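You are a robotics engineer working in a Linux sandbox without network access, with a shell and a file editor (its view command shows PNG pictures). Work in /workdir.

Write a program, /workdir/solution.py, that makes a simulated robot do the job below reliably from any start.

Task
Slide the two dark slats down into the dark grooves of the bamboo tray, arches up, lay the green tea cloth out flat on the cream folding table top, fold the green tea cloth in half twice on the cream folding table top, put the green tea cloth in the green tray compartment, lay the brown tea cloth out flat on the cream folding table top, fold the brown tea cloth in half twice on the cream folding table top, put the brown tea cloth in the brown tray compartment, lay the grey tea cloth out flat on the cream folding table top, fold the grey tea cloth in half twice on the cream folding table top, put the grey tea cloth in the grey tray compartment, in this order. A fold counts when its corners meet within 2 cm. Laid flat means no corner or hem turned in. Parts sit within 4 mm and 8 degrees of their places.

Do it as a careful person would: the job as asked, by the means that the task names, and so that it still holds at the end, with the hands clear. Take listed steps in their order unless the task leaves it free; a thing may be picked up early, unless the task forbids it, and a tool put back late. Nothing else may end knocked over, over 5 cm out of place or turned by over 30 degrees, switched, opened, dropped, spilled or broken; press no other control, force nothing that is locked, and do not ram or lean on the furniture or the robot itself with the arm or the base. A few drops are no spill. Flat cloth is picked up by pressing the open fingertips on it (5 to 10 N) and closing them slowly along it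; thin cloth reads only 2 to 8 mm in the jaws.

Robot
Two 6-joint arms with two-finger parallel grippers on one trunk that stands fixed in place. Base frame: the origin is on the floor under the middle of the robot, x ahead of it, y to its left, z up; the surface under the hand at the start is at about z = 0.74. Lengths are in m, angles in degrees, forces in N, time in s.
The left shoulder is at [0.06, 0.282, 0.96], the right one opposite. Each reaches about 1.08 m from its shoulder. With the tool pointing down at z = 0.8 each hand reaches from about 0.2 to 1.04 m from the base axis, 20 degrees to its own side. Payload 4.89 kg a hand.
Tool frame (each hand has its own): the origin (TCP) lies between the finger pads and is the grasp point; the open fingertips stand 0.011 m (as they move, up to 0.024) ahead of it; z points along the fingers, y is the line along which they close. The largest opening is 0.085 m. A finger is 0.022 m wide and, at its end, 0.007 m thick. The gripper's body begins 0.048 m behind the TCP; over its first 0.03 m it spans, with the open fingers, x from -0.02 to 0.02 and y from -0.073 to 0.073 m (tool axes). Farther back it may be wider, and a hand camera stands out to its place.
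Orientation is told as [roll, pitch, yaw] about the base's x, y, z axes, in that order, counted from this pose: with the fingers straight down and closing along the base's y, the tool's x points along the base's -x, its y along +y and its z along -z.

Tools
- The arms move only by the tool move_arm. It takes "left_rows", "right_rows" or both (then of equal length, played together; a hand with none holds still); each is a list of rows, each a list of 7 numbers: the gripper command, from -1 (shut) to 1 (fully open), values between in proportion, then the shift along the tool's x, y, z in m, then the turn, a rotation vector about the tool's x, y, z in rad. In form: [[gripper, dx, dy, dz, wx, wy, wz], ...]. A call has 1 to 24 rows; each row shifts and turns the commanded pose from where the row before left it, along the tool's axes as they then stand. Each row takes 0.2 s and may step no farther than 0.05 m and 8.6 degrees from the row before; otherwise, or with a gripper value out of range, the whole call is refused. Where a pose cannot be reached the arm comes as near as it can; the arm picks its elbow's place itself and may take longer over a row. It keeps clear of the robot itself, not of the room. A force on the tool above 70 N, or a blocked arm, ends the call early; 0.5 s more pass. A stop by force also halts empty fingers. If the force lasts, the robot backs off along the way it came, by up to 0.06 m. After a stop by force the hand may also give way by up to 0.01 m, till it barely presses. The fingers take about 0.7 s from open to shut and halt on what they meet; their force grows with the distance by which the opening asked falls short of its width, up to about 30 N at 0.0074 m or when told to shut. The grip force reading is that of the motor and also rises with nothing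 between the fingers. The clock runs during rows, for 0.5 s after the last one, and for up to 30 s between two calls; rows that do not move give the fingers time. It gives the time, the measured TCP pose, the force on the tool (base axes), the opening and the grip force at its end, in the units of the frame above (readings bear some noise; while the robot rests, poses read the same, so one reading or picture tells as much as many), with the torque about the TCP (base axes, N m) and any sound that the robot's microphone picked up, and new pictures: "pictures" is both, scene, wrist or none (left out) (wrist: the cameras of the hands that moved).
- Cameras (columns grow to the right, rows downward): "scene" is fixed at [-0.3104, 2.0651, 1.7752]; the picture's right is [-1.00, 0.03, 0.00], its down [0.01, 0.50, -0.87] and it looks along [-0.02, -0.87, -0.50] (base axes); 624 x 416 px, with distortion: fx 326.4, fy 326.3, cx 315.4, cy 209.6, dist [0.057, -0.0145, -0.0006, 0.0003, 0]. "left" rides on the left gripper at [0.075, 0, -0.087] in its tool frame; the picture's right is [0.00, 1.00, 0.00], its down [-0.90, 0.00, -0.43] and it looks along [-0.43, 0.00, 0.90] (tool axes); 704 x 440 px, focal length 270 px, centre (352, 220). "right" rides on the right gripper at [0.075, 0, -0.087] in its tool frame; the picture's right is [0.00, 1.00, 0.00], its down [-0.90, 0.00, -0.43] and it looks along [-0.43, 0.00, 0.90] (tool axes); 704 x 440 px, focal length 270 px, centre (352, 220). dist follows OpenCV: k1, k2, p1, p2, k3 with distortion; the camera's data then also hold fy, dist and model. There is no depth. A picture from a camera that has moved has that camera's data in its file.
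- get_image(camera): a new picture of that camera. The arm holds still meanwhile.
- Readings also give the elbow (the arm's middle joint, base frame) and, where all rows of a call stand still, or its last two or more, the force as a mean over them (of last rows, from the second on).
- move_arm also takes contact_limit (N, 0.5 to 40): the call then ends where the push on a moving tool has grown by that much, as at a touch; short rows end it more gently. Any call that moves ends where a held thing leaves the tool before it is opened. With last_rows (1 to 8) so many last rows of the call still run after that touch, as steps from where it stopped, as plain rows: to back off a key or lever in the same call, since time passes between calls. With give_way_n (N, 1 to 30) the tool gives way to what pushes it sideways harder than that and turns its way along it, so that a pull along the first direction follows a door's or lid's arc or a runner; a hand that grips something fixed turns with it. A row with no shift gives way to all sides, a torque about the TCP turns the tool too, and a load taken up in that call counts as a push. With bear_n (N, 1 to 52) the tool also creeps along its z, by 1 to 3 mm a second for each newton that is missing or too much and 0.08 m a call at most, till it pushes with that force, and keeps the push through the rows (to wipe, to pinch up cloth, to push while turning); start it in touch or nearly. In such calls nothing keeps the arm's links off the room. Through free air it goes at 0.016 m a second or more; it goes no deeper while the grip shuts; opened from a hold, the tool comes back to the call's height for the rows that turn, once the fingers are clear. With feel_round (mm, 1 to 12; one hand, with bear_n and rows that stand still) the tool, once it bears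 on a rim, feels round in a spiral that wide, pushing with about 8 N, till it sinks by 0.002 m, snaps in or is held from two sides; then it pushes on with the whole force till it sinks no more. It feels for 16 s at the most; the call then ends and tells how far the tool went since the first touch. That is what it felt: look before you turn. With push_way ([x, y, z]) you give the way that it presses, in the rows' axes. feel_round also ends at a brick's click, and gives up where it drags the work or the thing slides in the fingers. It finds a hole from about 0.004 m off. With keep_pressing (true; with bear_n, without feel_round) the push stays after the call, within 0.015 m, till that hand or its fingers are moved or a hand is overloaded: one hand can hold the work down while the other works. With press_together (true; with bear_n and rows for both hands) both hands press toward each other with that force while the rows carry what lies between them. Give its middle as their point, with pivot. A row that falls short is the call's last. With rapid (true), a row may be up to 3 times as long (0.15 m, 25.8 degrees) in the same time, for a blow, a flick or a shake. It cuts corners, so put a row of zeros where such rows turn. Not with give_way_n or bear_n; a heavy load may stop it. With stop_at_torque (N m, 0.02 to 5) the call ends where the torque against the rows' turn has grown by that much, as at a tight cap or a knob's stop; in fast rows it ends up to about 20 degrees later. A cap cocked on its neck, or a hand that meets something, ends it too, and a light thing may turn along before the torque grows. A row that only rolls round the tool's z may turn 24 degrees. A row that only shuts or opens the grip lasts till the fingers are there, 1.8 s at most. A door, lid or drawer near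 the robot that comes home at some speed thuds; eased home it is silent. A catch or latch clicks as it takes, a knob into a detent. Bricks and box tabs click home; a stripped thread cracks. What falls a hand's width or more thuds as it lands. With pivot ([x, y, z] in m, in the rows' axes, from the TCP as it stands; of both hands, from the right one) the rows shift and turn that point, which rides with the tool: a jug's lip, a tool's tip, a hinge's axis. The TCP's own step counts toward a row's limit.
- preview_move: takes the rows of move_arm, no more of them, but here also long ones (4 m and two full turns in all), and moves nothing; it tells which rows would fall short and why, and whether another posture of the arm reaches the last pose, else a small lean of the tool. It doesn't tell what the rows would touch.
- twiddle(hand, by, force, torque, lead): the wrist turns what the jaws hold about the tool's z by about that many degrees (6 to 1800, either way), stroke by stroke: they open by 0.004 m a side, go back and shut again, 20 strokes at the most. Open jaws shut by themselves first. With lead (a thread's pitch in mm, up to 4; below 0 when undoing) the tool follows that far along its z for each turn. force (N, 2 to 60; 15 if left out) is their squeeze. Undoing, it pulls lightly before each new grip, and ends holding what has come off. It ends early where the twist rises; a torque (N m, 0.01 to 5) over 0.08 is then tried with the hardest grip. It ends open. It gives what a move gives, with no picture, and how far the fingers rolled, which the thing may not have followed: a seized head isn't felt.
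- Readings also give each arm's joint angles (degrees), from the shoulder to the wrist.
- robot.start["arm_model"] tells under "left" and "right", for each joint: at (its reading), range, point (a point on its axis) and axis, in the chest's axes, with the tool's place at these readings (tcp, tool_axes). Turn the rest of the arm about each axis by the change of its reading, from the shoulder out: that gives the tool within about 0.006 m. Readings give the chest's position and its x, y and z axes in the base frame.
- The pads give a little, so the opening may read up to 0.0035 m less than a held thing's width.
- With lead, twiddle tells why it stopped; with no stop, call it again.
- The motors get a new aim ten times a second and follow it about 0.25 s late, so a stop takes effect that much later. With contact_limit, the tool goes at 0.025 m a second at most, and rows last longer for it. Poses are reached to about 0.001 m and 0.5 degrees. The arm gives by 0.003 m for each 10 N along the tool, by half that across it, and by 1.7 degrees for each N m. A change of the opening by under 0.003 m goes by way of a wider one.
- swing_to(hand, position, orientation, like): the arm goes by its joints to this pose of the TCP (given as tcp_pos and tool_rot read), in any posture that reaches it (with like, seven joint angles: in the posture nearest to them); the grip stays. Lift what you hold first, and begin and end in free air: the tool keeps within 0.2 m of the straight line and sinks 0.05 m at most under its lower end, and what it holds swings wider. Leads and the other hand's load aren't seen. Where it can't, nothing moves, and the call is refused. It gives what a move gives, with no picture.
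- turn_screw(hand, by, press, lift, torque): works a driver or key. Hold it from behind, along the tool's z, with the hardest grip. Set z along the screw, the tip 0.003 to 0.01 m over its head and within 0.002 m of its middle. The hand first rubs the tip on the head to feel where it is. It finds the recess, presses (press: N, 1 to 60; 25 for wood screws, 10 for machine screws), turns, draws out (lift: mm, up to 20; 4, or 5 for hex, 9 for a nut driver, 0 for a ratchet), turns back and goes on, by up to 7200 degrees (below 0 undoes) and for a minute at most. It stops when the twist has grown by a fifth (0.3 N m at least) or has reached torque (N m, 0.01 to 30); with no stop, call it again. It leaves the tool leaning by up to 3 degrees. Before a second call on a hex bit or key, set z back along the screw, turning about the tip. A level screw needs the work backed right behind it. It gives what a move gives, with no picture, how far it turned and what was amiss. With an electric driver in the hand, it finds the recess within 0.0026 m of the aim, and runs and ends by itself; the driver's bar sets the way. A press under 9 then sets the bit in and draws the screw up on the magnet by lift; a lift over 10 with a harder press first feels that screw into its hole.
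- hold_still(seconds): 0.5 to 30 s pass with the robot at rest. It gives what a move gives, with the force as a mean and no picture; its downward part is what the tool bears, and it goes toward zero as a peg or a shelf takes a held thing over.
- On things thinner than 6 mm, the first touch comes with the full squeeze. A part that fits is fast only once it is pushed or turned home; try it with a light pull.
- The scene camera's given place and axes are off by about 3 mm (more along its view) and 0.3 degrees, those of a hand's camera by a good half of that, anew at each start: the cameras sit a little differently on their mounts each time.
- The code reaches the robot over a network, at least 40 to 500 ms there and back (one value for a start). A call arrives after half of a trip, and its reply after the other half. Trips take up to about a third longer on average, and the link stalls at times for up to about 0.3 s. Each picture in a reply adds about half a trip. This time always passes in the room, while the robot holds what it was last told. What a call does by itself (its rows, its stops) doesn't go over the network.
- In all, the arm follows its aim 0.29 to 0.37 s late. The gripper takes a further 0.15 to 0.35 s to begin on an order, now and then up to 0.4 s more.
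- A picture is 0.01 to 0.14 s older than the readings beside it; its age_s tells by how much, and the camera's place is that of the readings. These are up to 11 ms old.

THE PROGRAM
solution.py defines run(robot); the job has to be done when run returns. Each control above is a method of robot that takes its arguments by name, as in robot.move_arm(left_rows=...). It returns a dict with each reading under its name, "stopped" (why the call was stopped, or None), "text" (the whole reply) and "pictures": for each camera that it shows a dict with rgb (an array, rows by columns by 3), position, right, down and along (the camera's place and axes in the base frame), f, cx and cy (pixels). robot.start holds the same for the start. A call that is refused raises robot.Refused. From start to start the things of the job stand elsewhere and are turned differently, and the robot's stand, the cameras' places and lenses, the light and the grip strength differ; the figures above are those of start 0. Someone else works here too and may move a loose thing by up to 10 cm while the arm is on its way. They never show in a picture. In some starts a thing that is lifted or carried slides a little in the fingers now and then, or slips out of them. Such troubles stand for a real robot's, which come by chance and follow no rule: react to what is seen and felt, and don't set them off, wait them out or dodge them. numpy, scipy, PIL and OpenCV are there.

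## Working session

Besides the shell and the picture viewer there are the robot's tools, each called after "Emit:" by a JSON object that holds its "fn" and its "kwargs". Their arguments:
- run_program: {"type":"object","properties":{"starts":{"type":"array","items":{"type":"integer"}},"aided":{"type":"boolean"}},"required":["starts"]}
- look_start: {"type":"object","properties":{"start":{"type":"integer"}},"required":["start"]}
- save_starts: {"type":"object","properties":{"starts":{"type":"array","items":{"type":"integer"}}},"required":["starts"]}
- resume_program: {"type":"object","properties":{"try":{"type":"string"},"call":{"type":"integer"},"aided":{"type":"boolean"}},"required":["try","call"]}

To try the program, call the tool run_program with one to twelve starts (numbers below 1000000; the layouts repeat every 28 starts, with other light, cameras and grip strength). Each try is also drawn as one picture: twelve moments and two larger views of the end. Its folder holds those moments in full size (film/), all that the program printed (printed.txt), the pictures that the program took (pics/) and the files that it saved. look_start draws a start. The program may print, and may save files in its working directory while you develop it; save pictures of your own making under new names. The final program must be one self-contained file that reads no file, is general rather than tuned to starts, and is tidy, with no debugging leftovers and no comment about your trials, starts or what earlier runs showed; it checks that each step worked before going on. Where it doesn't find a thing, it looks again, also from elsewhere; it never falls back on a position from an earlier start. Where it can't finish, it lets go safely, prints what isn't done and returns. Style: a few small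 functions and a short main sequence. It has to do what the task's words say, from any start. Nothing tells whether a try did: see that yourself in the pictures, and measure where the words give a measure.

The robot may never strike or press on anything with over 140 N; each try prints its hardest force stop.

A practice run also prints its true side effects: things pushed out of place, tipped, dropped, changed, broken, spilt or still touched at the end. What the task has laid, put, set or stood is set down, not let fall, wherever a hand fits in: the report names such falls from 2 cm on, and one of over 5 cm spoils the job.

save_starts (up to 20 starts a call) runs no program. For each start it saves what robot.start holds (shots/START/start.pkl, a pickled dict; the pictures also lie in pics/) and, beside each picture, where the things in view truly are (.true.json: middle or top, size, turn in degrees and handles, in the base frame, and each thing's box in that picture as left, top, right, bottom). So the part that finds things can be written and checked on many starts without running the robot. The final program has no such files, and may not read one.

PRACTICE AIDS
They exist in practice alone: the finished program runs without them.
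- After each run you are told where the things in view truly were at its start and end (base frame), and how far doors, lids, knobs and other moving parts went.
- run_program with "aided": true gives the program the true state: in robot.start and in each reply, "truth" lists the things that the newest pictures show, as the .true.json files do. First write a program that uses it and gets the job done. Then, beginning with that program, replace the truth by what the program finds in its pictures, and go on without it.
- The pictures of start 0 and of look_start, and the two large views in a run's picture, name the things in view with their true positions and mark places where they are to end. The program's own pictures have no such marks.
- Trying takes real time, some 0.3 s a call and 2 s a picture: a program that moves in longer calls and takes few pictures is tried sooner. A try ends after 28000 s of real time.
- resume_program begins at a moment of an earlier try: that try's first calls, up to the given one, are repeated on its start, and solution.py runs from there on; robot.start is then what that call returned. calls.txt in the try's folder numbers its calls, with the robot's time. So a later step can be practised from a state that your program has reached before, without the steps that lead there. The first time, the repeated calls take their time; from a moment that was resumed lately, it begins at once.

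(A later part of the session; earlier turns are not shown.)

```bash
cd /workdir; cat dev/p4_cloth.py
```

```text
# ---------------------------------------------------------------- handling cloth

PINCH = 0.035                       # the opening with which cloth is pinched up
INSET = 0.007                       # of the fingertips from its edge
HOLDING = 0.0012                    # the least opening with cloth in the jaws
HANG = 0.36                         # the height at which a cloth held by a corner is off the table
ALLOWANCE = 3500                    # s for the whole job
RANDOM = np.random.default_rng(0)


def clear_of(box, height, hand, p, gap):
    middles, radii = balls(hand, p, gap)
    aside = np.linalg.norm(np.maximum(0, np.abs(box.local(middles[:, :2])) - box.size / 2), axis=1)
    above = middles[:, 2] - TABLE_Z
    return np.all((np.hypot(aside, np.maximum(0, above - height)) > radii + 0.002) & (above > radii - 0.004))


def tilted(xy, yaw, tilt):
    """The pose in which both fingertips touch the table at xy, leaning that far along their width."""
    edge = 0.011 * np.sign(tilt) * min(1, abs(tilt) / 10)
    return pose(xy + edge * np.cos(np.radians(tilt)) * heading(yaw), edge * np.sin(np.radians(tilt)), yaw,
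                tilt * heading(yaw))


def table_pose(scene, hand, xy, yaw):
    """The most upright pose with that yaw whose two fingertips touch the table at xy, or None."""
    outward = np.sign(heading(yaw) @ (xy - SHOULDER[hand][:2]))
    for tilt in outward * np.arange(0, 40, 3):
        p = tilted(xy, yaw, tilt)
        if reaches(hand, raised(p, 0.01)):
            return p if all(clear_of(box, 0.04, hand, p, PINCH + 0.006) for box in (scene.basket, scene.shelf)) else None


def table_poses(scene, hand, place, ridge):
    """(cost, pose) for each way round in which the hand can pinch up a ridge of nearly that bearing."""
    found = []
    for yaw in wrap(ridge, 180) + np.array([-180, 0, 180]):
        options = [(np.inf, None)]
        for turn in sorted(range(-60, 61, 10), key=abs):
            p = table_pose(scene, hand, place(yaw + turn), yaw + turn) if abs(turn) / 2 < options[-1][0] else None
            if p is not None and abs(turn) / 2 + np.hypot(*p[4:]) < options[-1][0]:
                options.append((abs(turn) / 2 + np.hypot(*p[4:]), p))
        found += options[1:][-1:]
    return found


def tip_poses(scene, hand, cloth, tip, ridge):
    return table_poses(scene, hand, lambda yaw: cloth.pinch_place(tip.xy, yaw + 90, PINCH, INSET), ridge)


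def holding(arms, hands):
    return [hand for hand in hands if arms.width(hand) > HOLDING]


def press(arms, gaps, slides, force):
    """Keeps the fingertips pressed on the table while they open or shut and slide by these steps."""
    paths = {hand: [arms.aim[hand] + np.r_[step, 0, 0.1 * (k % 2), 0, 0] for k, step in enumerate(steps)]
             for hand, steps in slides.items()}
    arms.play(paths, dict.fromkeys(paths, gaps), bear_n=force)


def approach(arms, goals, gap):
    arms.travel(goals, dict.fromkeys(goals, gap), clear=0.07)
    arms.move({hand: [raised(p, 0.025), raised(p, 0.004)] for hand, p in goals.items()}, step=0.03)


def give(goals, hand):
    """The way in which a closing hand yields towards the other one, so that the cloth between them isn't stretched."""
    line = unit(np.mean([p[:2] for p in goals.values()], 0) - goals[hand][:2])
    return line * abs(line @ heading(goals[hand][3] + 90))


def nip(arms, yields, gap, force):
    """Presses the open fingertips down, closes them slowly and lifts a little; each hand yields by a share of its stroke."""
    gaps = np.r_[[gap] * 4, np.linspace(gap, 0, int(gap / 0.004)), 0, 0]
    press(arms, gaps, {hand: np.outer(gap - np.r_[gap, gap, gaps[:-2]], way) for hand, way in yields.items()}, force)
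    arms.move({hand: [raised(arms.aim[hand], 0.025)] for hand in yields}, rest=1)
    log('pinch', {h: round(arms.width(h) * 1000, 1) for h in yields})  #dbg


def pinch(arms, goals, inward=None, gap=PINCH, force=7):
    """Pinches the cloth up at these poses, if need be again and farther inward; gives the hands that then hold it."""
    approach(arms, goals, gap)
    empty = list(goals)
    for retry in range(3):
        if retry:
            arms.play({hand: [arms.aim[hand]] * 3 for hand in empty}, dict.fromkeys(empty, gap))
            deeper = {hand: 0.004 * retry * heading(inward[hand]) if inward else (0, 0) for hand in empty}
            arms.move({hand: [shifted(goals[hand], deeper[hand], height) for height in (0.02, 0.004)] for hand in empty})
        nip(arms, {hand: 0.3 * give(goals, hand) for hand in empty}, gap, force + 1.5 * retry)
        empty = [hand for hand in goals if arms.width(hand) <= HOLDING]
        if not empty:
            break
    return holding(arms, goals)


def pinch_top(arms, hand, goal, inward, gap=PINCH, force=7):
    """Pinches up the uppermost layer, more lightly and farther inward if others come along; True if cloth is held."""
    for retry in range(3):
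        goals = {hand: shifted(goal, 0.005 * retry * heading(inward))}
        if not pinch(arms, goals, {hand: inward}, gap, force) or arms.width(hand) < 0.003 or retry == 2:
            return bool(holding(arms, [hand]))
        arms.move({hand: [raised(goals[hand], 0.006)]}, step=0.01)
        smooth_out(arms, [hand], gap)
        gap, force = min(gap - 0.003, 0.029), 4


def lay_path(end, way, length, run=0.):
    """The slope along which hanging cloth is lowered, so that it trails behind the hand and is dragged by run."""
    slope = [(length + 0.025 + run, length + 0.02), (length - 0.01 + 0.3 * run, length - 0.02),
             (0.48 * length, 0.52 * length), (0.025, 0.04), (-0.004, 0.018), (0, 0.004)]
    return [shifted(end, -back * way, height) for back, height in slope]


def lay(arms, paths):
    if any(np.linalg.norm(in_reach(hand, path[0])[:3] - arms.aim[hand][:3]) > 0.03 for hand, path in paths.items()):
        if not arms.move({hand: path[:1] for hand, path in paths.items()}):
            return False
    return arms.move(paths, step=0.03)


def let_go(arms, hands, gap=0.035):
    arms.play({hand: [raised(arms.aim[hand], 0.002)] * 4 for hand in hands}, dict.fromkeys(hands, gap))


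def smooth_out(arms, hands, gap=PINCH + 0.008):
    """Opens the fingers along the cloth, which spreads what they had pinched up."""
    gaps = np.r_[0, 0, 0, np.linspace(0, gap, 7)[1:], gap, gap]
    held = {hand: arms.aim[hand] for hand in hands}
    press(arms, gaps, {hand: np.outer(np.r_[0, 0, gaps[:-2]] / -2, give(held, hand)) for hand in hands}, 2.5)


def hang(arms, scene, hand, inward=None):
    """Lifts the cloth till it hangs free from that hand; gives the path for laying it out towards the front."""
    here, way = arms.aim[hand], scene.spot.angle + 75
    end = pose(scene.spot.place(0.04, 0.1), 0.002, here[3] if inward is None else here[3] + way + 180 - inward)
    azimuth = arm_plane(hand, end)[0]
    end[3] = azimuth + wrap(end[3] - azimuth)
    path = lay_path(end, heading(way), HANG - 0.04)
    path[0] = raised(path[0], 0.04)
    arms.move({hand: [pose(here, HANG, here[3], here[4:]), path[0]]})
    return path


def drag(arms, hand, path):
    """Lays the hanging cloth out along the path; gives a list with the held corner's place and score."""
    laid = lay(arms, {hand: path})
    let_go(arms, [hand])
    return [(path[-1], 1.)] if laid else []


def put_down(arms, scene):
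    """Lowers whatever the hands still hold on to the free part of the table."""
    hands = [hand for hand in holding(arms, SHOULDER) if arms.gap[hand] == 0]
    if len(hands) == 1:
        arms.travel({hand: scene.park[hand] for hand in SHOULDER if hand not in hands})
        return drag(arms, hands[0], hang(arms, scene, hands[0]))
    if hands:
        ends = laid_poses(scene, arms.aim, 0)
        swing(arms, {hand: raised(p, 0.15) for hand, p in ends.items()}, 0.02)
        arms.move({hand: [raised(p, 0.012)] for hand, p in ends.items()})
        let_go(arms, hands)
    return []


def laid_poses(scene, held, sense):
    """Where the two hands end if they lay the cloth down towards the table's front (1) or its back (-1)."""
    span, turn = dist(*held.values()), scene.spot.angle - wrap(bearing(held['left'] - held['right']) - 90) - 90
    return {hand: pose(scene.spot.place(along - 0.085, sense * (SIDE / 2 - 0.02)), 0.001, held[hand][3] + turn)
            for hand, along in (('right', 0), ('left', span))}


def swing(arms, ends, height):
    """Takes the two hands up and over to their poses, keeping the distance between them."""
    held = dict(arms.aim)
    span, angle = dist(*held.values()), bearing(held['left'] - held['right'])
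    turn = wrap(bearing(ends['left'] - ends['right']) - angle)
    ways = {hand: [raised(p, height)] for hand, p in held.items()}
    for share in np.linspace(0.25, 1, 4):
        right, left = (ways[hand][0] + share * (ends[hand] - ways[hand][0]) for hand in ('right', 'left'))
        left[:2] = right[:2] + span * heading(angle + share * turn)
        ways['right'].append(right)
        ways['left'].append(left)
    return arms.move(ways)


def over_edge(scene, path):
    """The path with a start from which the cloth's lower hem is drawn over the table's front edge."""
    out = scene.table.size[1] / 2 + 0.035 - scene.table.local(path[-1][:2])[1]
    way = scene.table.axes[1]
    return [shifted(path[-1], back * way, height) for back, height in
            ((out, SIDE), (out, SIDE - 0.11), (0.13, 0.11))] + path[-3:]


def spread(arms, scene, sense):
    """With the cloth in both hands: lifts it, pulls its upper edge taut and lays it down."""
    way, along = sense * scene.spot.axes[1], scene.spot.axes[0]
    ends = laid_poses(scene, arms.aim, sense)
    log('sense', sense, [round(wrap(p[3] - scene.spot.angle, 180)) for p in ends.values()])  #dbg
    if not swing(arms, {hand: shifted(end, -0.24 * way, SIDE + 0.01) for hand, end in ends.items()}, 0.16):
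        return None
    span = dist(*arms.aim.values())
    if (arms.force('right') - arms.force('left'))[:2] @ along < 4:
        arms.move({'left': [shifted(arms.aim['left'], (0.33 - span) * along)], 'right': [arms.aim['right']]},
                  step=0.005, contact_limit=2.5)
    if len(holding(arms, SHOULDER)) < 2:
        return None
    span = dist(arms.where('left'), arms.where('right')) - 0.008
    log('span', span)  #dbg
    ends['left'][:2] = ends['right'][:2] + span * along
    paths = {hand: lay_path(end, way, SIDE - 0.02, 0.06) for hand, end in ends.items()}
    if sense < 0 and span < SIDE - 0.01:
        paths = {hand: over_edge(scene, path) for hand, path in paths.items()}
    if not lay(arms, paths):
        return None
    smooth_out(arms, ends)
    return ends


def look_at_cloth(arms, scene, xy=None, height=0.46, hand='left'):
    xy = scene.spot.place(0.025, -0.03) if xy is None else xy
    for _ in range(2):
        plan = look(arms, hand, xy, height, scene.park[hand][3], 0.3, others=scene.park)
        free = (scene.table.holds(plan.xy, -0.004) & (scene.basket.local(plan.xy)[..., 0] < -BASKET[0] / 2 - 0.004)
                & (scene.shelf.local(plan.xy)[..., 0] > scene.shelf.size[0] / 2 + 0.004))
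        cloth = Cloth(plan, plan.dyed(scene.colour) & free & ~plan.tint('blue'))
        pickle.dump({k: vars(getattr(scene, k)) for k in ('table', 'basket', 'spot', 'shelf')} | {'colour': scene.colour}, open(plan.name + '.scene', 'wb'))  #dbg
        draw(plan.name, cloth); log(plan.name, 'area', cloth.area / SIDE ** 2)  #dbg
        if cloth.outline is None or plan.seen[grown(cloth.mask, 4)].all():
            break
        xy, height = box_round(cloth.outline, 0).centre + 0.02 * scene.spot.axes[0], 0.52
    return cloth


def is_caught(arms, scene, hand):
    """Whether the cloth shows at the same open fingertip from two different places."""
    other, share = 'left' if hand == 'right' else 'right', 1.
    for aside in (0.15, -0.15):
        goal = pose(scene.spot.place(0.18 if hand == 'left' else -0.17, aside - 0.05), HANG, scene.park[hand][3])
        arms.travel({hand: goal, other: scene.park[other]}, {hand: OPEN})
        here, pic = arms.where(hand), arms.picture(hand)
        plan = Plan(pic, hidden(pic, arms, hand), here, 0.08, here[2] - TABLE_Z + 0.005)
        keep('caught', pic=pic)  #dbg
        cells = plan.dyed(scene.colour) & plan.tint(scene.colour)
        tips = [here[:2] + side * 0.046 * heading(here[3] + 90) for side in (1, -1)]
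        share = np.minimum(share, [cells[np.linalg.norm(plan.xy - tip, axis=2) < 0.02].mean() for tip in tips])
    log('caught?', hand, share)  #dbg
    return share.max() > 0.12


def free_fingers(arms, scene):
    """Where the cloth has caught on a finger: lays it down, holds it with the other hand and draws that finger up."""
    goals = {'right': tilted(scene.spot.place(-0.02, -0.06), scene.spot.angle + 90, 0),
             'left': tilted(scene.spot.place(-0.02, 0.06), scene.spot.angle - 90, 9)}
    for hand, other, side in (('left', 'right', 1), ('right', 'left', -1)):
        if is_caught(arms, scene, hand):
            log('CAUGHT', hand)  #dbg
            arms.grip([hand], 0.01)
            lay(arms, {hand: lay_path(raised(goals[hand], 0.01), side * scene.spot.axes[1], 0.25)})
            pinch(arms, {other: goals[other]}, gap=0.045, force=10)
            arms.move({hand: [raised(goals[hand], HANG)]}, step=0.025)
            put_down(arms, scene)


def pair_worth(cloth, a, b):
    """How sure it is that these two points are neighbouring corners of the cloth."""
    span, (low, high) = dist(a.xy, b.xy), sorted((a.score, b.score))
    hem = np.clip(2 - cloth.bow(a, b) / 0.012, 0, 1) * np.clip((span - 0.7 * SIDE) / (0.2 * SIDE), 0, 1)
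    return (low + (0.5 + hem) * high) * (0.15 < span < SIDE + 0.02)


def hem_points(cloth, corner):
    """Points on the two hems that meet in the tip farthest from that corner, a hand's width from the tip if possible."""
    far = cloth.point(np.argmax(np.linalg.norm(cloth.outline - corner.xy, axis=1)))
    found = [far]
    for way in (1, -1):
        points = [cloth.point((far.index + way * k) % len(cloth.outline)) for k in range(5, 200, 5)]
        straight = list(takewhile(lambda point: cloth.bow(far, point) < 0.008 and dist(point.xy, far.xy) < 0.14, points))
        found += straight[-5:-4]
    return sorted(found, key=lambda point: -dist(point.xy, far.xy))


def pair_poses(scene, cloth, a, b):
    """The two tips by hand, the poses for pinching them up and the sense in which the cloth is then laid; or None."""
    tips = dict(zip(('right', 'left'), (a, b) if (b.xy - a.xy) @ heading(scene.spot.angle + 45) > 0 else (b, a)))
    across = heading(bearing(tips['left'].xy - tips['right'].xy) - 90)
    sense = np.sign((cloth.plan.xy[cloth.mask].mean(0) - tips['right'].xy) @ across)
    options = []
    for ridge in bearing(across) + np.array([0, 90]):
        for (cost, right), (more, left) in product(*(tip_poses(scene, hand, cloth, tip, ridge) for hand, tip in tips.items())):
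            goals = {'right': right, 'left': left}
            ends = laid_poses(scene, goals, sense)
            room = min(room_between(goals, PINCH), room_between(ends, 0.) + 0.01)
            if room > 0.005 and all(abs(p[3] - arm_plane(hand, p)[0]) < 165 for hand, p in ends.items()):
                options.append((cost + more - 200 * min(room, 0.04) + 0.03 * (abs(right[3] - 45) + abs(left[3] + 135)), goals))
        if options:
            return tips, min(options, key=lambda option: option[0])[1], sense
    return None


def choose_pair(scene, cloth, tips, is_cone):
    """pair_poses of the two tips most like neighbouring corners, else of a corner just laid and a hem point."""
    is_open = cloth.area > 0.75 * SIDE ** 2
    options = []
    for a, b in combinations(tips, 2):
        worth = pair_worth(cloth, a, b)
        found = worth > 1 and (is_open or not (a.held and b.held)) and pair_poses(scene, cloth, a, b)
        if found:
            forward, again = found[2] > 0, a.held and b.held
            options.append((worth - 0.4 * forward - (0.5 + forward) * again + 0.1 * RANDOM.normal(), found))
    best = max(options, key=lambda option: option[0], default=(0, None))
    log('worth', best[0])  #dbg
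    held = [tip for tip in tips if tip.held]
    if is_cone and held and not is_open and not (best[1] and min(tip.score for tip in best[1][0].values()) > 0.5):
        log('CONE')  #dbg
        return next(filter(None, (pair_poses(scene, cloth, held[0], point) for point in hem_points(cloth, held[0]))), best[1])
    return best[1]


def lift_by_one(arms, scene, cloth, tips):
    """Hangs the cloth up by its plainest corner and lays it out; gives what drag gives, or None if none is in reach."""
    for tip in sorted(tips, key=lambda tip: 0.1 * RANDOM.normal() - tip.score + 0.5 * tip.held + tip.angle / 500):
        for hand in ('right', 'left'):
            options = [option for turn in ((90,) if tip.angle < 68 else (45, -45))
                       for option in tip_poses(scene, hand, cloth, tip, tip.inward + turn)]
            if options:
                goal = min(options, key=lambda option: option[0] + 0.03 * abs(option[1][3] - arms.aim[hand][3]))[1]
                draw(cloth.plan.name, cloth, [goal], tips); log('single', hand, tip.score)  #dbg
                if hand == 'right':
                    arms.travel({'left': scene.park['left']})
                if not pinch_top(arms, hand, goal, tip.inward):
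                    return []
                return [(place, tip.score) for place, _ in drag(arms, hand, hang(arms, scene, hand, tip.inward))]
    return None


def lift_by_two(arms, scene, tips, goals, sense):
    """Lifts the cloth by two tips and lays it down again; gives where they then lie, each with its score."""
    log('pair', [(round(float(t.score), 2), round(t.angle)) for t in tips.values()], sense)  #dbg
    ends = len(pinch(arms, goals, {hand: tip.inward for hand, tip in tips.items()})) == 2 and spread(arms, scene, sense)
    return [(ends[hand], tips[hand].score) for hand in ends] if ends else put_down(arms, scene)


def edge_poses(scene, places):
    """Poses at these two places, with the fingers closing across the line between them and the cameras outward."""
    angle = bearing(places['left'] - places['right'])
    goals = {hand: table_pose(scene, hand, xy, angle - 180 * (hand == 'left')) for hand, xy in places.items()}
    return None if any(p is None for p in goals.values()) else goals


def rub(arms, goals, ways, force=3):
    """Presses the shut fingertips lightly on the cloth at these poses and draws it along by these ways."""
    approach(arms, goals, 0.)
    press(arms, 0., {hand: np.outer(np.r_[0, 0, 0, np.linspace(0, 1, 7)], way) for hand, way in ways.items()}, force)


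def pull_straight(arms, scene, cloth, sense):
    """Draws the cloth along by the corners that lie opposite its laid edge, which unrolls what is turned under."""
    box, corners = cloth.corners(scene.spot.angle)
    pair = (corners[3], corners[2]) if sense > 0 else (corners[0], corners[1])
    goals = edge_poses(scene, {hand: tip.xy + 0.022 * heading(tip.inward) for hand, tip in zip(('right', 'left'), pair)})
    if goals:
        draw(cloth.plan.name, cloth, list(goals.values())); log('pull')  #dbg
        rub(arms, goals, {'right': [-0.003, -sense * 0.04] @ box.axes, 'left': [0.003, -sense * 0.04] @ box.axes})


def stroke_corner(arms, scene, cloth, k):
    """Holds the cloth down in the middle and strokes outward over that corner, to open what is puckered or turned over."""
    middle, out = cloth.plan.xy[cloth.mask].mean(0), heading(box_round(cloth.outline, scene.spot.angle).angle + 135 - 90 * k)
    hand, other = ('left', 'right') if k in (1, 2) else ('right', 'left')
    reach = ((cloth.outline - middle) @ out).max()
    flap = np.clip(0.72 * SIDE - reach, 0.019, 0.04)
    places = {hand: middle + (reach - flap) * out, other: middle - 0.085 * out}
    goals = {side: table_pose(scene, side, xy, scene.park[side][3]) for side, xy in places.items()}
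    if all(p is not None for p in goals.values()) and room_between(goals, 0.) > 0:
        draw(cloth.plan.name, cloth, list(goals.values())); log('stroke', k)  #dbg
        rub(arms, goals, {hand: (2 * flap + 0.016) * out, other: 0 * out}, 1.8)


def bad_corners(cloth, angle, slack=0.):
    """The numbers of the corners that are turned in or crumpled, the worst first."""
    box, corners = cloth.corners(angle)
    middle = cloth.plan.xy[cloth.mask].mean(0)
    bad = [k for k, tip in enumerate(corners) if dist(tip.xy, middle) < (0.625 if tip.angle < 106 + 6 * slack else 0.665) * SIDE
           or cloth.corner_fit(tip.xy, tip.inward)[0] < 0.85 - 0.2 * slack]
    return sorted(bad, key=lambda k: dist(corners[k].xy, middle))


def is_flat(cloth, angle, slack):
    box, corners = cloth.corners(angle)
    sides = [dist(corners[k].xy, corners[k - 1].xy) for k in range(4)]
    log('flat?', np.array(sides), np.array([c.angle for c in corners]).round(), box.size, box.angle)  #dbg
    return (cloth.area > (0.945 - 0.015 * slack) * SIDE ** 2 and min(sides) > SIDE - 0.018 - 0.002 * slack
            and not bad_corners(cloth, angle, slack))


def rate_tips(scene, cloth, laid, is_stuck):
    """The tips to choose from, with those just laid marked; where a corner stays bad, the four corners favour it."""
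    tips = cloth.corners(scene.spot.angle)[1] if is_stuck else cloth.sharp_points()
    if is_stuck:
        log('STUCK')  #dbg
        bad = bad_corners(cloth, scene.spot.angle, 1)
        for k, tip in enumerate(tips):
            tip.score, tip.inward = RANDOM.uniform(0.6, 1) + (k in bad), bearing(cloth.outline.mean(0) - tip.xy)
    for place, score in laid:
        tip = min(tips, key=lambda tip: dist(tip.xy, place))
        if dist(tip.xy, place) < 0.06:
            tip.held, tip.score = True, max(tip.score, 0.6 * score)
    return tips


def spare_time(arms, scene):
    """The time left for doing things over, with enough kept back for the cloths that are still to be put away."""
    return ALLOWANCE - arms.reply['time_s'] - 300 * (len(COLOURS) - COLOURS.index(scene.colour))


def smoothed(arms, scene, laid, sense, slack):
    """Looks at the cloth just laid and smooths it if it is nearly flat; gives what is then seen and where its laid points are."""
    cloth, angle = look_at_cloth(arms, scene), scene.spot.angle
    if sense and cloth.area > 0.82 * SIDE ** 2 and not is_flat(cloth, angle, slack):
        pull_straight(arms, scene, cloth, sense)
        laid = [(shifted(place, -sense * 0.03 * scene.spot.axes[1]), score) for place, score in laid]
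        cloth = look_at_cloth(arms, scene)
    bad = slack == 1 and cloth.area > 0.9 * SIDE ** 2 and bad_corners(cloth, angle, slack)
    if bad and RANDOM.random() < 0.5:
        stroke_corner(arms, scene, cloth, bad[0])
        cloth = look_at_cloth(arms, scene)
    return cloth, laid


def flatten(arms, scene, laid):
    """Lifts and lays the cloth by ever better points till it lies flat; gives what is then seen of it, or None if it is lost."""
    tries, close_calls, sense = 0, 0, 0
    while arms.reply['time_s'] < ALLOWANCE:
        slack = min(1, 0.3 + close_calls / 3)
        cloth, laid = smoothed(arms, scene, laid, sense, slack)
        if cloth.outline is None or laid is None:
            return None
        share = cloth.area / SIDE ** 2
        scene.is_neat = is_flat(cloth, scene.spot.angle, slack)
        if scene.is_neat or (share > 0.9 and spare_time(arms, scene) < 0):
            return cloth
        check_time(arms)  #dbg
        close_calls += share > 0.9
        is_stuck = share > 0.85 and close_calls > 2 and RANDOM.random() < 0.6
        tips = rate_tips(scene, cloth, laid, is_stuck)
        tries = 0 if share > 0.75 else tries + 1 + (share < 0.5 and len(laid) == 2)
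        choice = tries <= 3 and choose_pair(scene, cloth, tips, len(laid) == 1)
        if choice:
            draw(cloth.plan.name, cloth, list(choice[1].values()), tips)  #dbg
            sense = -1 if is_stuck else choice[2]
            laid = lift_by_two(arms, scene, *choice[:2], sense)
            sense *= len(laid) == 2
        else:
            laid, tries, sense = lift_by_one(arms, scene, cloth, tips), 0, 0
        if not laid:
            free_fingers(arms, scene)
    raise Trouble(f'the {scene.colour} cloth does not come to lie flat')
```

```bash
cd /workdir; cat dev/p0_motion.py dev/p1c_slats.py; cat dev/dbg.py; cat runs/030_start328/printed.txt | head -120
```

```text
from contextlib import suppress
from functools import partial
from itertools import combinations, product, takewhile

import cv2
import numpy as np
from scipy import ndimage, optimize
from scipy.spatial.transform import Rotation

TABLE_Z = 0.74
UP = np.array([0., 0., 1.])
SHOULDER = {'left': np.array([0.06, 0.42, 0.96]), 'right': np.array([0.06, -0.42, 0.96])}
HAND_DOWN = np.diag([-1., 1., -1.])
TIP = 0.024                         # shut fingertips ahead of the TCP
OPEN = 0.085
ARM_SPAN = 0.805                    # shoulder to wrist, short of a straight elbow


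class Trouble(Exception):
    """A step cannot be finished."""


# ---------------------------------------------------------------- geometry
# A pose is [x, y, z, yaw, lean x, lean y]: the place of the shut fingertips, the turn
# of the hand about the vertical and the lean of the fingers from it, in degrees.

def heading(degrees):
    return np.array([np.cos(np.radians(degrees)), np.sin(np.radians(degrees))])


def bearing(v):
    return np.degrees(np.arctan2(v[1], v[0]))


def wrap(degrees, period=360):
    return (degrees + period / 2) % period - period / 2


def unit(v):
    return v / max(np.linalg.norm(v), 1e-9)


def dist(a, b):
    return np.linalg.norm(np.asarray(a)[:2] - np.asarray(b)[:2])


def pose(xy, height, yaw, lean=(0, 0)):
    return np.array([xy[0], xy[1], TABLE_Z + height, yaw, lean[0], lean[1]], float)


def raised(p, by):
    return p + [0, 0, by, 0, 0, 0]


def shifted(p, by, height=0.):
    return p + np.r_[by, height, 0, 0, 0]


def axes(p):
    lean, turn = (cv2.Rodrigues(np.radians(v))[0] for v in ([p[5], -p[4], 0.], [0., 0., p[3]]))
    return lean @ turn @ HAND_DOWN


def as_pose(place, turn, yaw):
    """The pose for a rotation of the hand from pointing straight down, with its yaw counted nearest to the given one."""
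    z = -turn.apply(UP)
    lean = unit(z[:2]) * np.degrees(np.arccos(np.clip(-z[2], -1, 1)))
    about_z = (Rotation.from_rotvec([-lean[1], lean[0], 0], degrees=True) * turn).as_rotvec(degrees=True)[2]
    return np.r_[place, yaw + wrap(about_z - yaw), lean]


def leaning(p, by):
    """The pose swung about its fingertips, so that the fingers lean by that much more."""
    turn = Rotation.from_rotvec([by[1], -by[0], 0], degrees=True) * Rotation.from_matrix(axes(p) @ HAND_DOWN)
    return as_pose(p[:3], turn, p[3])


def tcp(p):
    return p[:3] - TIP * axes(p)[:, 2]


def wrist(hand, p):
    """The direction of the arm's plane, and the place of the wrist's first joint."""
    z = axes(p)[:, 2]
    middle = p[:3] - (0.242 + TIP) * z
    way = middle - SHOULDER[hand]
    offset = np.degrees(np.arcsin(min(1, 0.134 / np.hypot(*way[:2]))))
    azimuth = bearing(way) + (offset if hand == 'left' else -offset)
    out = np.append(heading(azimuth), 0)
    return azimuth, middle - 0.1 * unit(out * -z[2] + UP * (z @ out))


def arm_plane(hand, p):
    """The direction of the arm's plane, and the wrist's distance from the shoulder in it."""
    azimuth, joint = wrist(hand, p)
    joint = joint - SHOULDER[hand]
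    return azimuth, np.hypot(joint[:2] @ heading(azimuth), joint[2])


def balls(hand, p, gap):
    """Middles and radii of balls that cover the hand, its camera and its wrist."""
    finger = [(gap / 2 + 0.003, -0.012, 0.012), (gap / 2 + 0.005, -0.032, 0.014), (gap / 2 + 0.012, -0.055, 0.02),
              (0.04, -0.09, 0.03)]
    local = np.array([(0, side * y, z, radius) for side in (1, -1) for y, z, radius in finger]
                     + [(0.075, 0, -0.115, 0.038), (0, 0, -0.13, 0.05), (0, 0, -0.19, 0.05), (0, 0, -0.26, 0.055)])
    return np.vstack([p[:3] + local[:, :3] @ axes(p).T, wrist(hand, p)[1]]), np.append(local[:, 3], 0.055)


def room_between(poses, gap):
    (a, ra), (b, rb) = (balls(hand, poses[hand], gap) for hand in SHOULDER)
    return (np.linalg.norm(a[:, None] - b, axis=2) - ra[:, None] - rb).min()


def reaches(hand, p):
    azimuth, span = arm_plane(hand, p)
    return span <= ARM_SPAN + 1e-3 and abs(p[3] - azimuth) < 172


def in_reach(hand, p):
    """The pose with the fingers leaning outward as far as the arm needs to get there."""
    p = np.array(p, float)
    out = unit(p[:2] - SHOULDER[hand][:2])
    while arm_plane(hand, p)[1] > ARM_SPAN:
        if p[4:] @ out < (45 if p[2] < TABLE_Z + 0.05 else 55):
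            p[4:] += out
        else:
            p[:2] -= 0.002 * out
    azimuth = arm_plane(hand, p)[0]
    p[3] = np.clip(p[3], azimuth - 171, azimuth + 171)
    return p


# ---------------------------------------------------------------- arms

class Arms:
    """Turns poses into rows of move_arm and keeps the newest readings."""

    def __init__(self, robot):
        self.robot, self.reply = robot, robot.start
        self.aim = {hand: np.zeros(6) for hand in SHOULDER}
        self.aim = {hand: self.where(hand) for hand in SHOULDER}
        self.gap = {hand: self.width(hand) if self.width(hand) > 0.012 else 0. for hand in SHOULDER}
        self.calls = 0  #dbg

    def where(self, hand):
        turn = Rotation.from_euler('xyz', self.reply[hand + '_tool_rot'], degrees=True)
        return as_pose(self.reply[hand + '_tcp_pos'] - TIP * turn.apply(UP), turn, self.aim[hand][3])

    def force(self, hand):
        return np.array(self.reply[hand + '_ft_force'])

    def width(self, hand):
        return self.reply[hand + '_width']

    def picture(self, hand):
        self.calls += 1  #dbg
        reply = self.robot.get_image(camera=hand); self.truth = reply.get('truth'); return reply['pictures'][hand]  #dbg
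        return self.robot.get_image(camera=hand)['pictures'][hand]

    def play(self, paths, gaps=None, rest=0, **options):
        """Runs one pose a row for each hand; gaps are the openings, one or one a row. False if stopped."""
        paths = {hand: list(path) + [path[-1]] * rest for hand, path in paths.items()}
        count = len(next(iter(paths.values())))
        gaps = {hand: np.broadcast_to((gaps or {}).get(hand, self.gap[hand]), count) for hand in paths}
        for first in range(0, count, 24):
            rows = {}
            for hand, path in paths.items():
                rows[hand + '_rows'] = []
                for p, gap in zip(path[first:first + 24], gaps[hand][first:]):
                    was = axes(self.aim[hand]).T
                    row = np.r_[np.clip(2 * gap / OPEN - 1, -1, 1), was @ (tcp(p) - tcp(self.aim[hand])),
                                Rotation.from_matrix(was @ axes(p)).as_rotvec()]
                    rows[hand + '_rows'].append(row.tolist())
                    self.aim[hand], self.gap[hand] = np.array(p), gap
            t0, s0 = time.time(), self.reply['time_s']  #dbg
            self.reply = self.robot.move_arm(**rows, **options)
            log_call(self, paths, rows, t0, s0)  #dbg
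            off = {hand: np.linalg.norm(self.where(hand)[:3] - self.aim[hand][:3]) for hand in paths}
            failed = self.reply['stopped'] or (max(off.values()) > 0.02 and 'bear_n' not in options)
            for hand in paths:
                settled = rest and first + 24 >= count and np.linalg.norm(self.force(hand)) < 2.5
                if failed or 'bear_n' in options or (settled and off[hand] > 0.002):
                    self.aim[hand] = self.where(hand)
            if failed:
                return False
        return True

    def move(self, ways, gaps=None, step=0.045, turn=8., **options):
        """Takes each hand through its list of poses, both in step."""
        paths = {hand: [self.aim[hand]] for hand in ways}
        for goals in zip(*ways.values()):
            ends = {hand: (paths[hand][-1], in_reach(hand, goal)) for hand, goal in zip(ways, goals)}
            count = max(int(max(np.linalg.norm(tcp(b) - tcp(a)) / step, np.linalg.norm(b[3:] - a[3:]) / turn)) + 1
                        for a, b in ends.values())
            for hand, (a, b) in ends.items():
                paths[hand] += [in_reach(hand, a + (b - a) * k / count) for k in range(1, count + 1)]
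        limit = (0.14, 24) if options.get('rapid') else (0.048, 8.3)
        rows = {hand: [] for hand in ways}
        for k in range(1, len(next(iter(paths.values())))):
            parts = max(int(max(np.linalg.norm(tcp(p[k]) - tcp(p[k - 1])) / limit[0],
                                np.linalg.norm(p[k][3:] - p[k - 1][3:]) / limit[1])) + 1 for p in paths.values())
            for hand, p in paths.items():
                rows[hand] += list(np.linspace(p[k - 1], p[k], parts + 1)[1:])
        return self.play(rows, gaps, **options)

    def travel(self, goals, gaps=None, clear=0.11):
        """Brings empty hands to their poses, over everything that stands on the table."""
        ways = {}
        for hand, goal in goals.items():
            here = self.aim[hand]
            ways[hand] = [raised(p, max(0, TABLE_Z + clear - p[2])) for p in (here, goal)]
        for _ in range(2):
            if any(self.aim[hand][2] < TABLE_Z + clear - 0.005 for hand in goals):
                self.move({hand: way[:1] for hand, way in ways.items()})
            if self.move({hand: way[1:] for hand, way in ways.items()}, gaps, step=0.07, turn=17, rapid=True, rest=2):
                return True
        return False

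    def settle(self, hand, goal):
        """Goes to the pose and trims away the error that long moves gather."""
        for _ in range(4):
            if not self.move({hand: [goal]}, step=0.03, rest=1):
                return False
            self.aim[hand] = self.where(hand)
            if dist(self.aim[hand], goal) < 0.0005:
                break
        return True

    def grip(self, hands, gap):
        self.play({hand: [self.aim[hand]] for hand in hands}, {hand: gap for hand in hands})


# ---------------------------------------------------------------- the slats

SLAT = (0.168, 0.042)               # its length and its height
SLAT_GRIP = 0.027                   # the height at which a standing slat is gripped
SLAT_GAP = 0.018
SEATED = 0.0365                     # the hand is lower than this once the slat in it is down in its grooves


def reddish(plan):
    return plan.seen & (cv2.GaussianBlur(plan.hue @ np.float32([1, 0.5]), (0, 0), 0.6) > 0.09)


def slat_cells(plan, tray):
    """The cells that show a slat: what is red outside the basket, or on the tray's brown patch less red than that."""
    mm, patch, floor = round(0.001 / plan.cell), Box(tray.centre, tray.angle, PAD), plan.lowered(FLOOR)
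    outer, inner = patch.holds(floor, 0.004), patch.holds(floor, -0.005) & plan.seen
    red = opened(reddish(plan) & ~outer & ~hull(cluster(plan.tint('blue'), 50 * mm, 2 * mm)), mm)
    redness = cv2.GaussianBlur(plan.hue.sum(2), (0, 0), mm)
    wood = blob(inner & (redness < np.median(redness[inner]) - 0.05), 2 * mm, mm) if inner.any() else inner
    return red | outer & hull(wood | red & patch.holds(floor, 0.007))


def find_slats(plan, tray, beyond):
    """Boxes round the slats that are this far along the tray or more; a lying one's second axis points to its arch."""
    boxes = []
    for cells in patches(plan, slat_cells(plan, tray) & (tray.local(plan.xy)[..., 1] > beyond), 0.0005):
        points = plan.xy[cells]
        frame = Box((0, 0), tray.angle + wrap(bearing(np.linalg.eigh(np.cov(points.T))[1][:, 1]) - tray.angle, 180), (0, 0))
        low, high = np.percentile(frame.local(points), (0.2, 99.8), 0)
        box = Box(frame.place(*(low + high) / 2), frame.angle, high - low)
        if abs(box.size[0] - SLAT[0]) < 0.025 and box.size[1] < 0.09 and plan.seen[grown(cells, 3)].all():
            foot = box.local(points[np.abs(box.local(points)[:, 0]) > 0.06])[:, 1].mean()
            boxes.append(Box(box.centre, wrap(box.angle + 180), box.size) if box.size[1] > 0.025 and foot > 0 else box)
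    return boxes


def sight_slat(arms, scene, beyond, passed):
    """Finds the loose slat nearest to the tray's middle, bar so many passed over, and looks at it from straight above."""
    tray = scene.tray
    for place in ((0, 0.2), (0, 0.31), (0, 0), (0.15, 0.31), (0.2, 0), (0, 0.4)):
        plan = look(arms, 'right', tray.place(*place), 0.38, tray.angle, 0.42, 0.022)
        slats = sorted(find_slats(plan, tray, beyond), key=lambda box: dist(box.centre, tray.centre))
        slats = slats[passed % len(slats):][:1] if slats else []
        for _ in range(4):
            if not slats:
                break
            xy, yaw = slats[0].centre, tray.angle + wrap(slats[0].angle - tray.angle, 180)
            plan = look(arms, 'right', xy, OVERHEAD, yaw, 0.16, 0.025, 0.0005)
            slats = sorted(find_slats(plan, tray, beyond), key=lambda box: dist(box.centre, xy))
            log(plan.name, 'slat', [(tray.local(slat.centre) * 1000, round(slat.angle), slat.size * 1000) for slat in slats[:1]])  #dbg
            if slats and dist(slats[0].centre, xy) < 0.005:
                return slats[0]
    raise Trouble('no slat is to be seen')


def has_slat(arms):
    return 0.003 < arms.width('right') < 0.008


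def take_slat(arms, slat):
    """Grips the standing slat by its arch and draws it up; False if it isn't there any more."""
    grip = pose(slat.centre, SLAT_GRIP, slat.angle)
    arms.travel({'right': grip}, {'right': max(SLAT_GAP, 2 * slat.size[1] - 0.004)})
    arms.settle('right', raised(grip, 0.036))
    if arms.move({'right': [grip]}, step=0.005, contact_limit=5):
        arms.grip(['right'], 0)
        if has_slat(arms):
            arms.move({'right': [raised(grip, 0.02)]}, step=0.01)
            arms.move({'right': [raised(grip, 0.055)]}, step=0.025)
    return has_slat(arms)


def camera_skew(arms):
    """How far to the side of the fingers the camera shows the slat that they hold."""
    here, pic = arms.where('right'), arms.picture('right')
    keep('held', pic=pic)  #dbg
    hand = Box(here, here[3], (0, 0))
    covered = np.zeros(pic['rgb'].shape[:2], np.uint8)
    covered[235:] = 1
    plan = Plan(pic, covered, hand.place(-0.065, 0), 0.05, here[2] - TABLE_Z + 0.008, 0.0002)
    local = hand.local(plan.xy)
    points = local[blob(reddish(plan) & (np.abs(local[..., 1]) < 0.009) & (local[..., 0] < -0.04), 3, 3)]
    log('skew', len(points), points[:, 1].mean() * 1000 if len(points) else None)  #dbg
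    return points[:, 1].mean() if len(points) > 1000 else 0.


def set_slat(arms, tray, along):
    """Feels the held slat into its grooves, giving way at the end that catches, and pushes it home; True once it is."""
    height = lambda: arms.where('right')[2] - TABLE_Z
    arms.move({'right': [pose(tray.place(0, along), height(), tray.angle)]}, step=0.035)
    shift = 0.
    for _ in range(5):
        above = pose(tray.place(shift, along), 0.065, tray.angle)
        arms.settle('right', above)
        if not has_slat(arms):
            break
        arms.move({'right': [raised(above, -0.021)]}, step=0.002, contact_limit=3)
        before = np.inf
        while 0.046 < height() < before - 0.0025:
            before = height()
            spiral = [0.002 * np.sin(np.pi * k / 16) * heading(55 * k) for k in range(1, 17)]
            arms.play({'right': [shifted(arms.aim['right'], step) for step in spiral]}, bear_n=3.5)
            log('wiggled', before, height(), arms.force('right'), tray.axes @ arms.reply['right_ft_torque'][:2])  #dbg
        if height() < 0.046:
            arms.play({'right': [arms.aim['right']] * 13}, bear_n=7)
            log('pushed', height(), arms.force('right'), tray.axes @ arms.reply['right_ft_torque'][:2])  #dbg
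        if height() < SEATED:
            return has_slat(arms)
        shift += 0.002 * np.sign(tray.axes[1] @ arms.reply['right_ft_torque'][:2])
    return False


def stand_slat(arms, tray, hand, aside=0.):
    """Stands the held slat level on the tray's floor, slantwise in the nearest compartment, for a new grip."""
    above = pose(tray.place(0, PITCH) - aside * heading(tray.angle - 45), 0.085, tray.angle - 45)
    arms.move({hand: [raised(arms.aim[hand], max(0, above[2] - arms.aim[hand][2])), above]}, step=0.03)
    arms.move({hand: [raised(above, -0.075)]}, step=0.004, contact_limit=3)
    for force in (12, 1):
        arms.play({hand: [arms.aim[hand]] * 8}, bear_n=force)
    arms.grip([hand], SLAT_GAP)
    arms.move({hand: [raised(arms.aim[hand], 0.05)]}, step=0.02)


def raise_slat(arms, tray, slat):
    """Picks a lying slat up by its edges and turns its arch up, for the left hand to stand it; False if it isn't gripped."""
    above = pose(slat.centre, 0.045, slat.angle)
    offered = pose(tray.place(0.06, PITCH), 0.26, tray.angle - 90, 90 * tray.axes[0])
    taken = pose(tray.place(0.056, PITCH + 0.05), 0.257, tray.angle - 90)
    back = pose(tray.place(0.02, -0.15), 0.22, offered[3])
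    arms.travel({'right': above}, {'right': SLAT[1] + 0.01})
    arms.move({'right': [above]})
    arms.move({'right': [raised(above, -0.055)]}, step=0.004, contact_limit=3)
    arms.move({'right': [raised(arms.aim['right'], 0.002)]})
    arms.grip(['right'], SLAT[1] - 0.008)
    if arms.width('right') < SLAT[1] - 0.004:
        return False
    if arms.move({'right': [raised(above, 0.03), pose(offered, 0.26, offered[3]), offered]}) and arms.settle('right', offered):
        arms.travel({'left': raised(taken, 0.06)}, {'left': 0.025})
        arms.settle('left', taken)
        arms.grip(['left'], 0)
        arms.grip(['right'], SLAT[1] + 0.014)
        arms.move({'left': [shifted(taken, step @ tray.axes) for step in np.array([(0.04, 0), (0.04, 0.12)])]})
        if arms.move({'right': [back]}):
            stand_slat(arms, tray, 'left', 0.05)
        arms.travel({'left': AWAY})
    return True


def make_room(arms, tray):
    """Draws the tray back a little with the fingertips, away from a slat that has fallen against its end."""
    start = pose(tray.place(0, 0.03), FLOOR + 0.004, tray.angle)
    arms.travel({'right': start}, {'right': 0.})
    arms.move({'right': [raised(start, 0.02), start]}, step=0.03)
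    arms.play({'right': [shifted(start, -way * tray.axes[1]) for way in np.linspace(-0.01, 0.025, 15).clip(0)]}, bear_n=12)


def nudge_slat(arms, tray, slat):
    """Draws a lying slat away from what it lies against, with the fingertips on its face."""
    along = tray.local(slat.centre)[1]
    free = PITCH * round(along / PITCH) if along < TRAY[1] / 2 - 0.01 else TRAY[1] / 2 + SLAT[1] / 2 + 0.011
    way = slat.axes[1] * np.sign((free - along) * tray.axes[1] @ slat.axes[1])
    above = pose(slat.centre + (slat.size[1] - SLAT[1] + 0.004) / 2 * way, 0.055, slat.angle)
    arms.travel({'right': above}, {'right': 0.})
    arms.move({'right': [above]})
    arms.move({'right': [raised(above, -0.055)]}, step=0.004, contact_limit=2)
    steps = np.linspace(-0.3, 1, 9).clip(0) * min(0.012, abs(free - along) + 0.002)
    arms.play({'right': [shifted(arms.aim['right'], step * way) for step in steps]}, bear_n=3)


def seat_slats(arms, scene):
    """Slides a slat down into each pair of grooves, the farther one first."""
    skew, has_room = None, False
    for along, beyond in ((-PITCH / 2, -1), (PITCH / 2, -0.06)):
        is_down, passed = False, 0
        for _ in range(12):
            plan, tray = sight_tray(arms, scene, along), scene.tray
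            if is_down and plan.at(reddish(plan) * 1., tray.place(np.linspace(-0.07, 0.07, 20), along)).mean() > 0.8:
                log('SEATED', arms.reply['time_s'])  #dbg
                break
            slat, is_down = sight_slat(arms, scene, beyond, passed), False
            if not has_room and -0.005 < tray.local(slat.centre)[1] - TRAY[1] / 2 < slat.size[1] / 2 + 0.011:
                make_room(arms, tray)
                has_room = True
            elif slat.size[1] > 0.025:
                if slat.size[1] > 0.052 or not raise_slat(arms, tray, slat):
                    nudge_slat(arms, tray, slat)
                    passed += 1
            elif take_slat(arms, slat):
                skew = camera_skew(arms) if skew is None else skew
                is_down = set_slat(arms, tray, along - skew)
                if has_slat(arms) and not is_down:
                    stand_slat(arms, tray, 'right')
            arms.grip(['right'], max(SLAT_GAP, arms.width('right') + 0.01))
        else:
            raise Trouble('a slat does not go into its grooves')
import os, re, sys, time, pickle
np.set_printoptions(precision=3, suppress=True, linewidth=200)
_LOG = [None, 0]
def START(): return int(re.search(r'start(\d+)', os.getcwd()).group(1))
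def log(*a):
    if _LOG[0] is None: _LOG[0] = open('log.txt', 'w', buffering=1)
    print(*[round(float(x), 3) if isinstance(x, (float, np.floating)) else x for x in a], file=_LOG[0])
def log_call(s, paths, rows, t0, s0):
    s.calls += 1
    m = f"  #{s.calls} t{s.reply['time_s']:.0f} n{len(list(rows.values())[0])} {s.reply['time_s']-s0:.1f}/{time.time()-t0:.0f}s"
    for h in paths:
        w = s.where(h); e = np.round((w[:3] - s.aim[h][:3]) * 1000).astype(int)
        m += f" {h[0].upper()} {w[0]:.3f} {w[1]:.3f} h{w[2]-TABLE_Z:.3f} y{w[3]:.0f} l{np.hypot(*w[4:]):.0f}" + (f" e{e}" if abs(e).max() > 2 else '') + f" w{s.width(h)*1000:.1f}"
        if np.linalg.norm(s.force(h)) > 2: m += f" F{s.force(h)}"
    n = len(next(iter(paths.values())))
    room = min(room_between({h: paths[h][k] if h in paths else s.aim[h] for h in SHOULDER}, 0.04) for k in range(n))
    if room < 0.0: m += f' ROOM {room:.3f}'
    if s.reply['stopped']: m += ' STOP ' + s.reply['stopped'][11:100]
    log(m)
def keep(tag, **data):
    _LOG[1] += 1
    for v in data.values():
        if isinstance(v, dict) and 'rgb' in v: pass
    pickle.dump(data, open(f'k{_LOG[1]:03d}_{tag}.pkl', 'wb'))
    return f'k{_LOG[1]:03d}_{tag}'
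def draw(name, cloth, marks=(), corners=()):
    pl = cloth.plan; im = pl.rgb * (205 / np.percentile(pl.rgb[pl.seen], 88)); im[~pl.seen] *= 0.6
    im = np.ascontiguousarray(np.clip(im, 0, 255).astype(np.uint8)[..., ::-1])
    P = lambda xy: tuple(int(v) for v in np.round((np.array(xy)[:2] - pl.origin) / pl.cell))
    if cloth.outline is not None:
        for p in cloth.outline[::4]: im[P(p)[1], P(p)[0]] = (0, 255, 255)
    for c in corners:
        col = (0, 0, 255) if c.score > 0.45 else (255, 0, 0)
        cv2.putText(im, f'{min(c.score,.99):.2f}'[1:], P(c.xy + 0.022 * unit(c.xy - cloth.outline.mean(0)) + [-0.014, 0.005]), 0, 0.55, col, 2)
    for m in marks:
        if len(m) == 6:
            c = m[:2] - 0.011 * unit(m[4:]) * min(1, np.hypot(*m[4:]) / 10)
            for sg in (1, -1): q = c + sg * (PINCH / 2 + 0.0035) * heading(m[3] + 90); cv2.line(im, P(q - 0.011 * heading(m[3])), P(q + 0.011 * heading(m[3])), (255, 0, 255), 2)
        else: cv2.circle(im, P(m), 4, (255, 0, 255), 2)
    cv2.imwrite(name + '.jpg', im)
def truth(reply, name): return [x for x in reply['truth'] if x['name'] == name]
TAUT, FORCE = True, 10
def side_photo(arms, scene, sq):
    if sq.outline is None: return
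    box = box_round(sq.outline, 45)
    if box.size.max() > 0.18: return
    p = pose(box.place(box.size[0] / 2 - 0.03, -0.025), 0.05, box.angle - 180, -45 * box.axes[0])
    arms.travel({'left': p}, {'left': OPEN}, clear=0.09); arms.move({'left': [p]}, rest=1); log(keep('end', pic=arms.picture('left'), box=vars(box)))
    arms.travel({'left': scene.park['left']})
    p = pose(box.place(0.02, -box.size[1] / 2 + 0.03), 0.05, box.angle + 90, 45 * box.axes[1])
    arms.travel({'right': p}, {'right': OPEN}, clear=0.09); arms.move({'right': [p]}, rest=1); log(keep('side', pic=arms.picture('right'), box=vars(box)))
CAP = 1e9
class Cap(Exception): pass
def check_time(arms):
    if arms.reply['time_s'] > CAP: raise Cap()
Stopped: the tray's compartments are not to be seen. Not done: seating the slats, clearing the table, putting the green cloth away, putting the brown cloth away, putting the grey cloth away, putting the basket back
```

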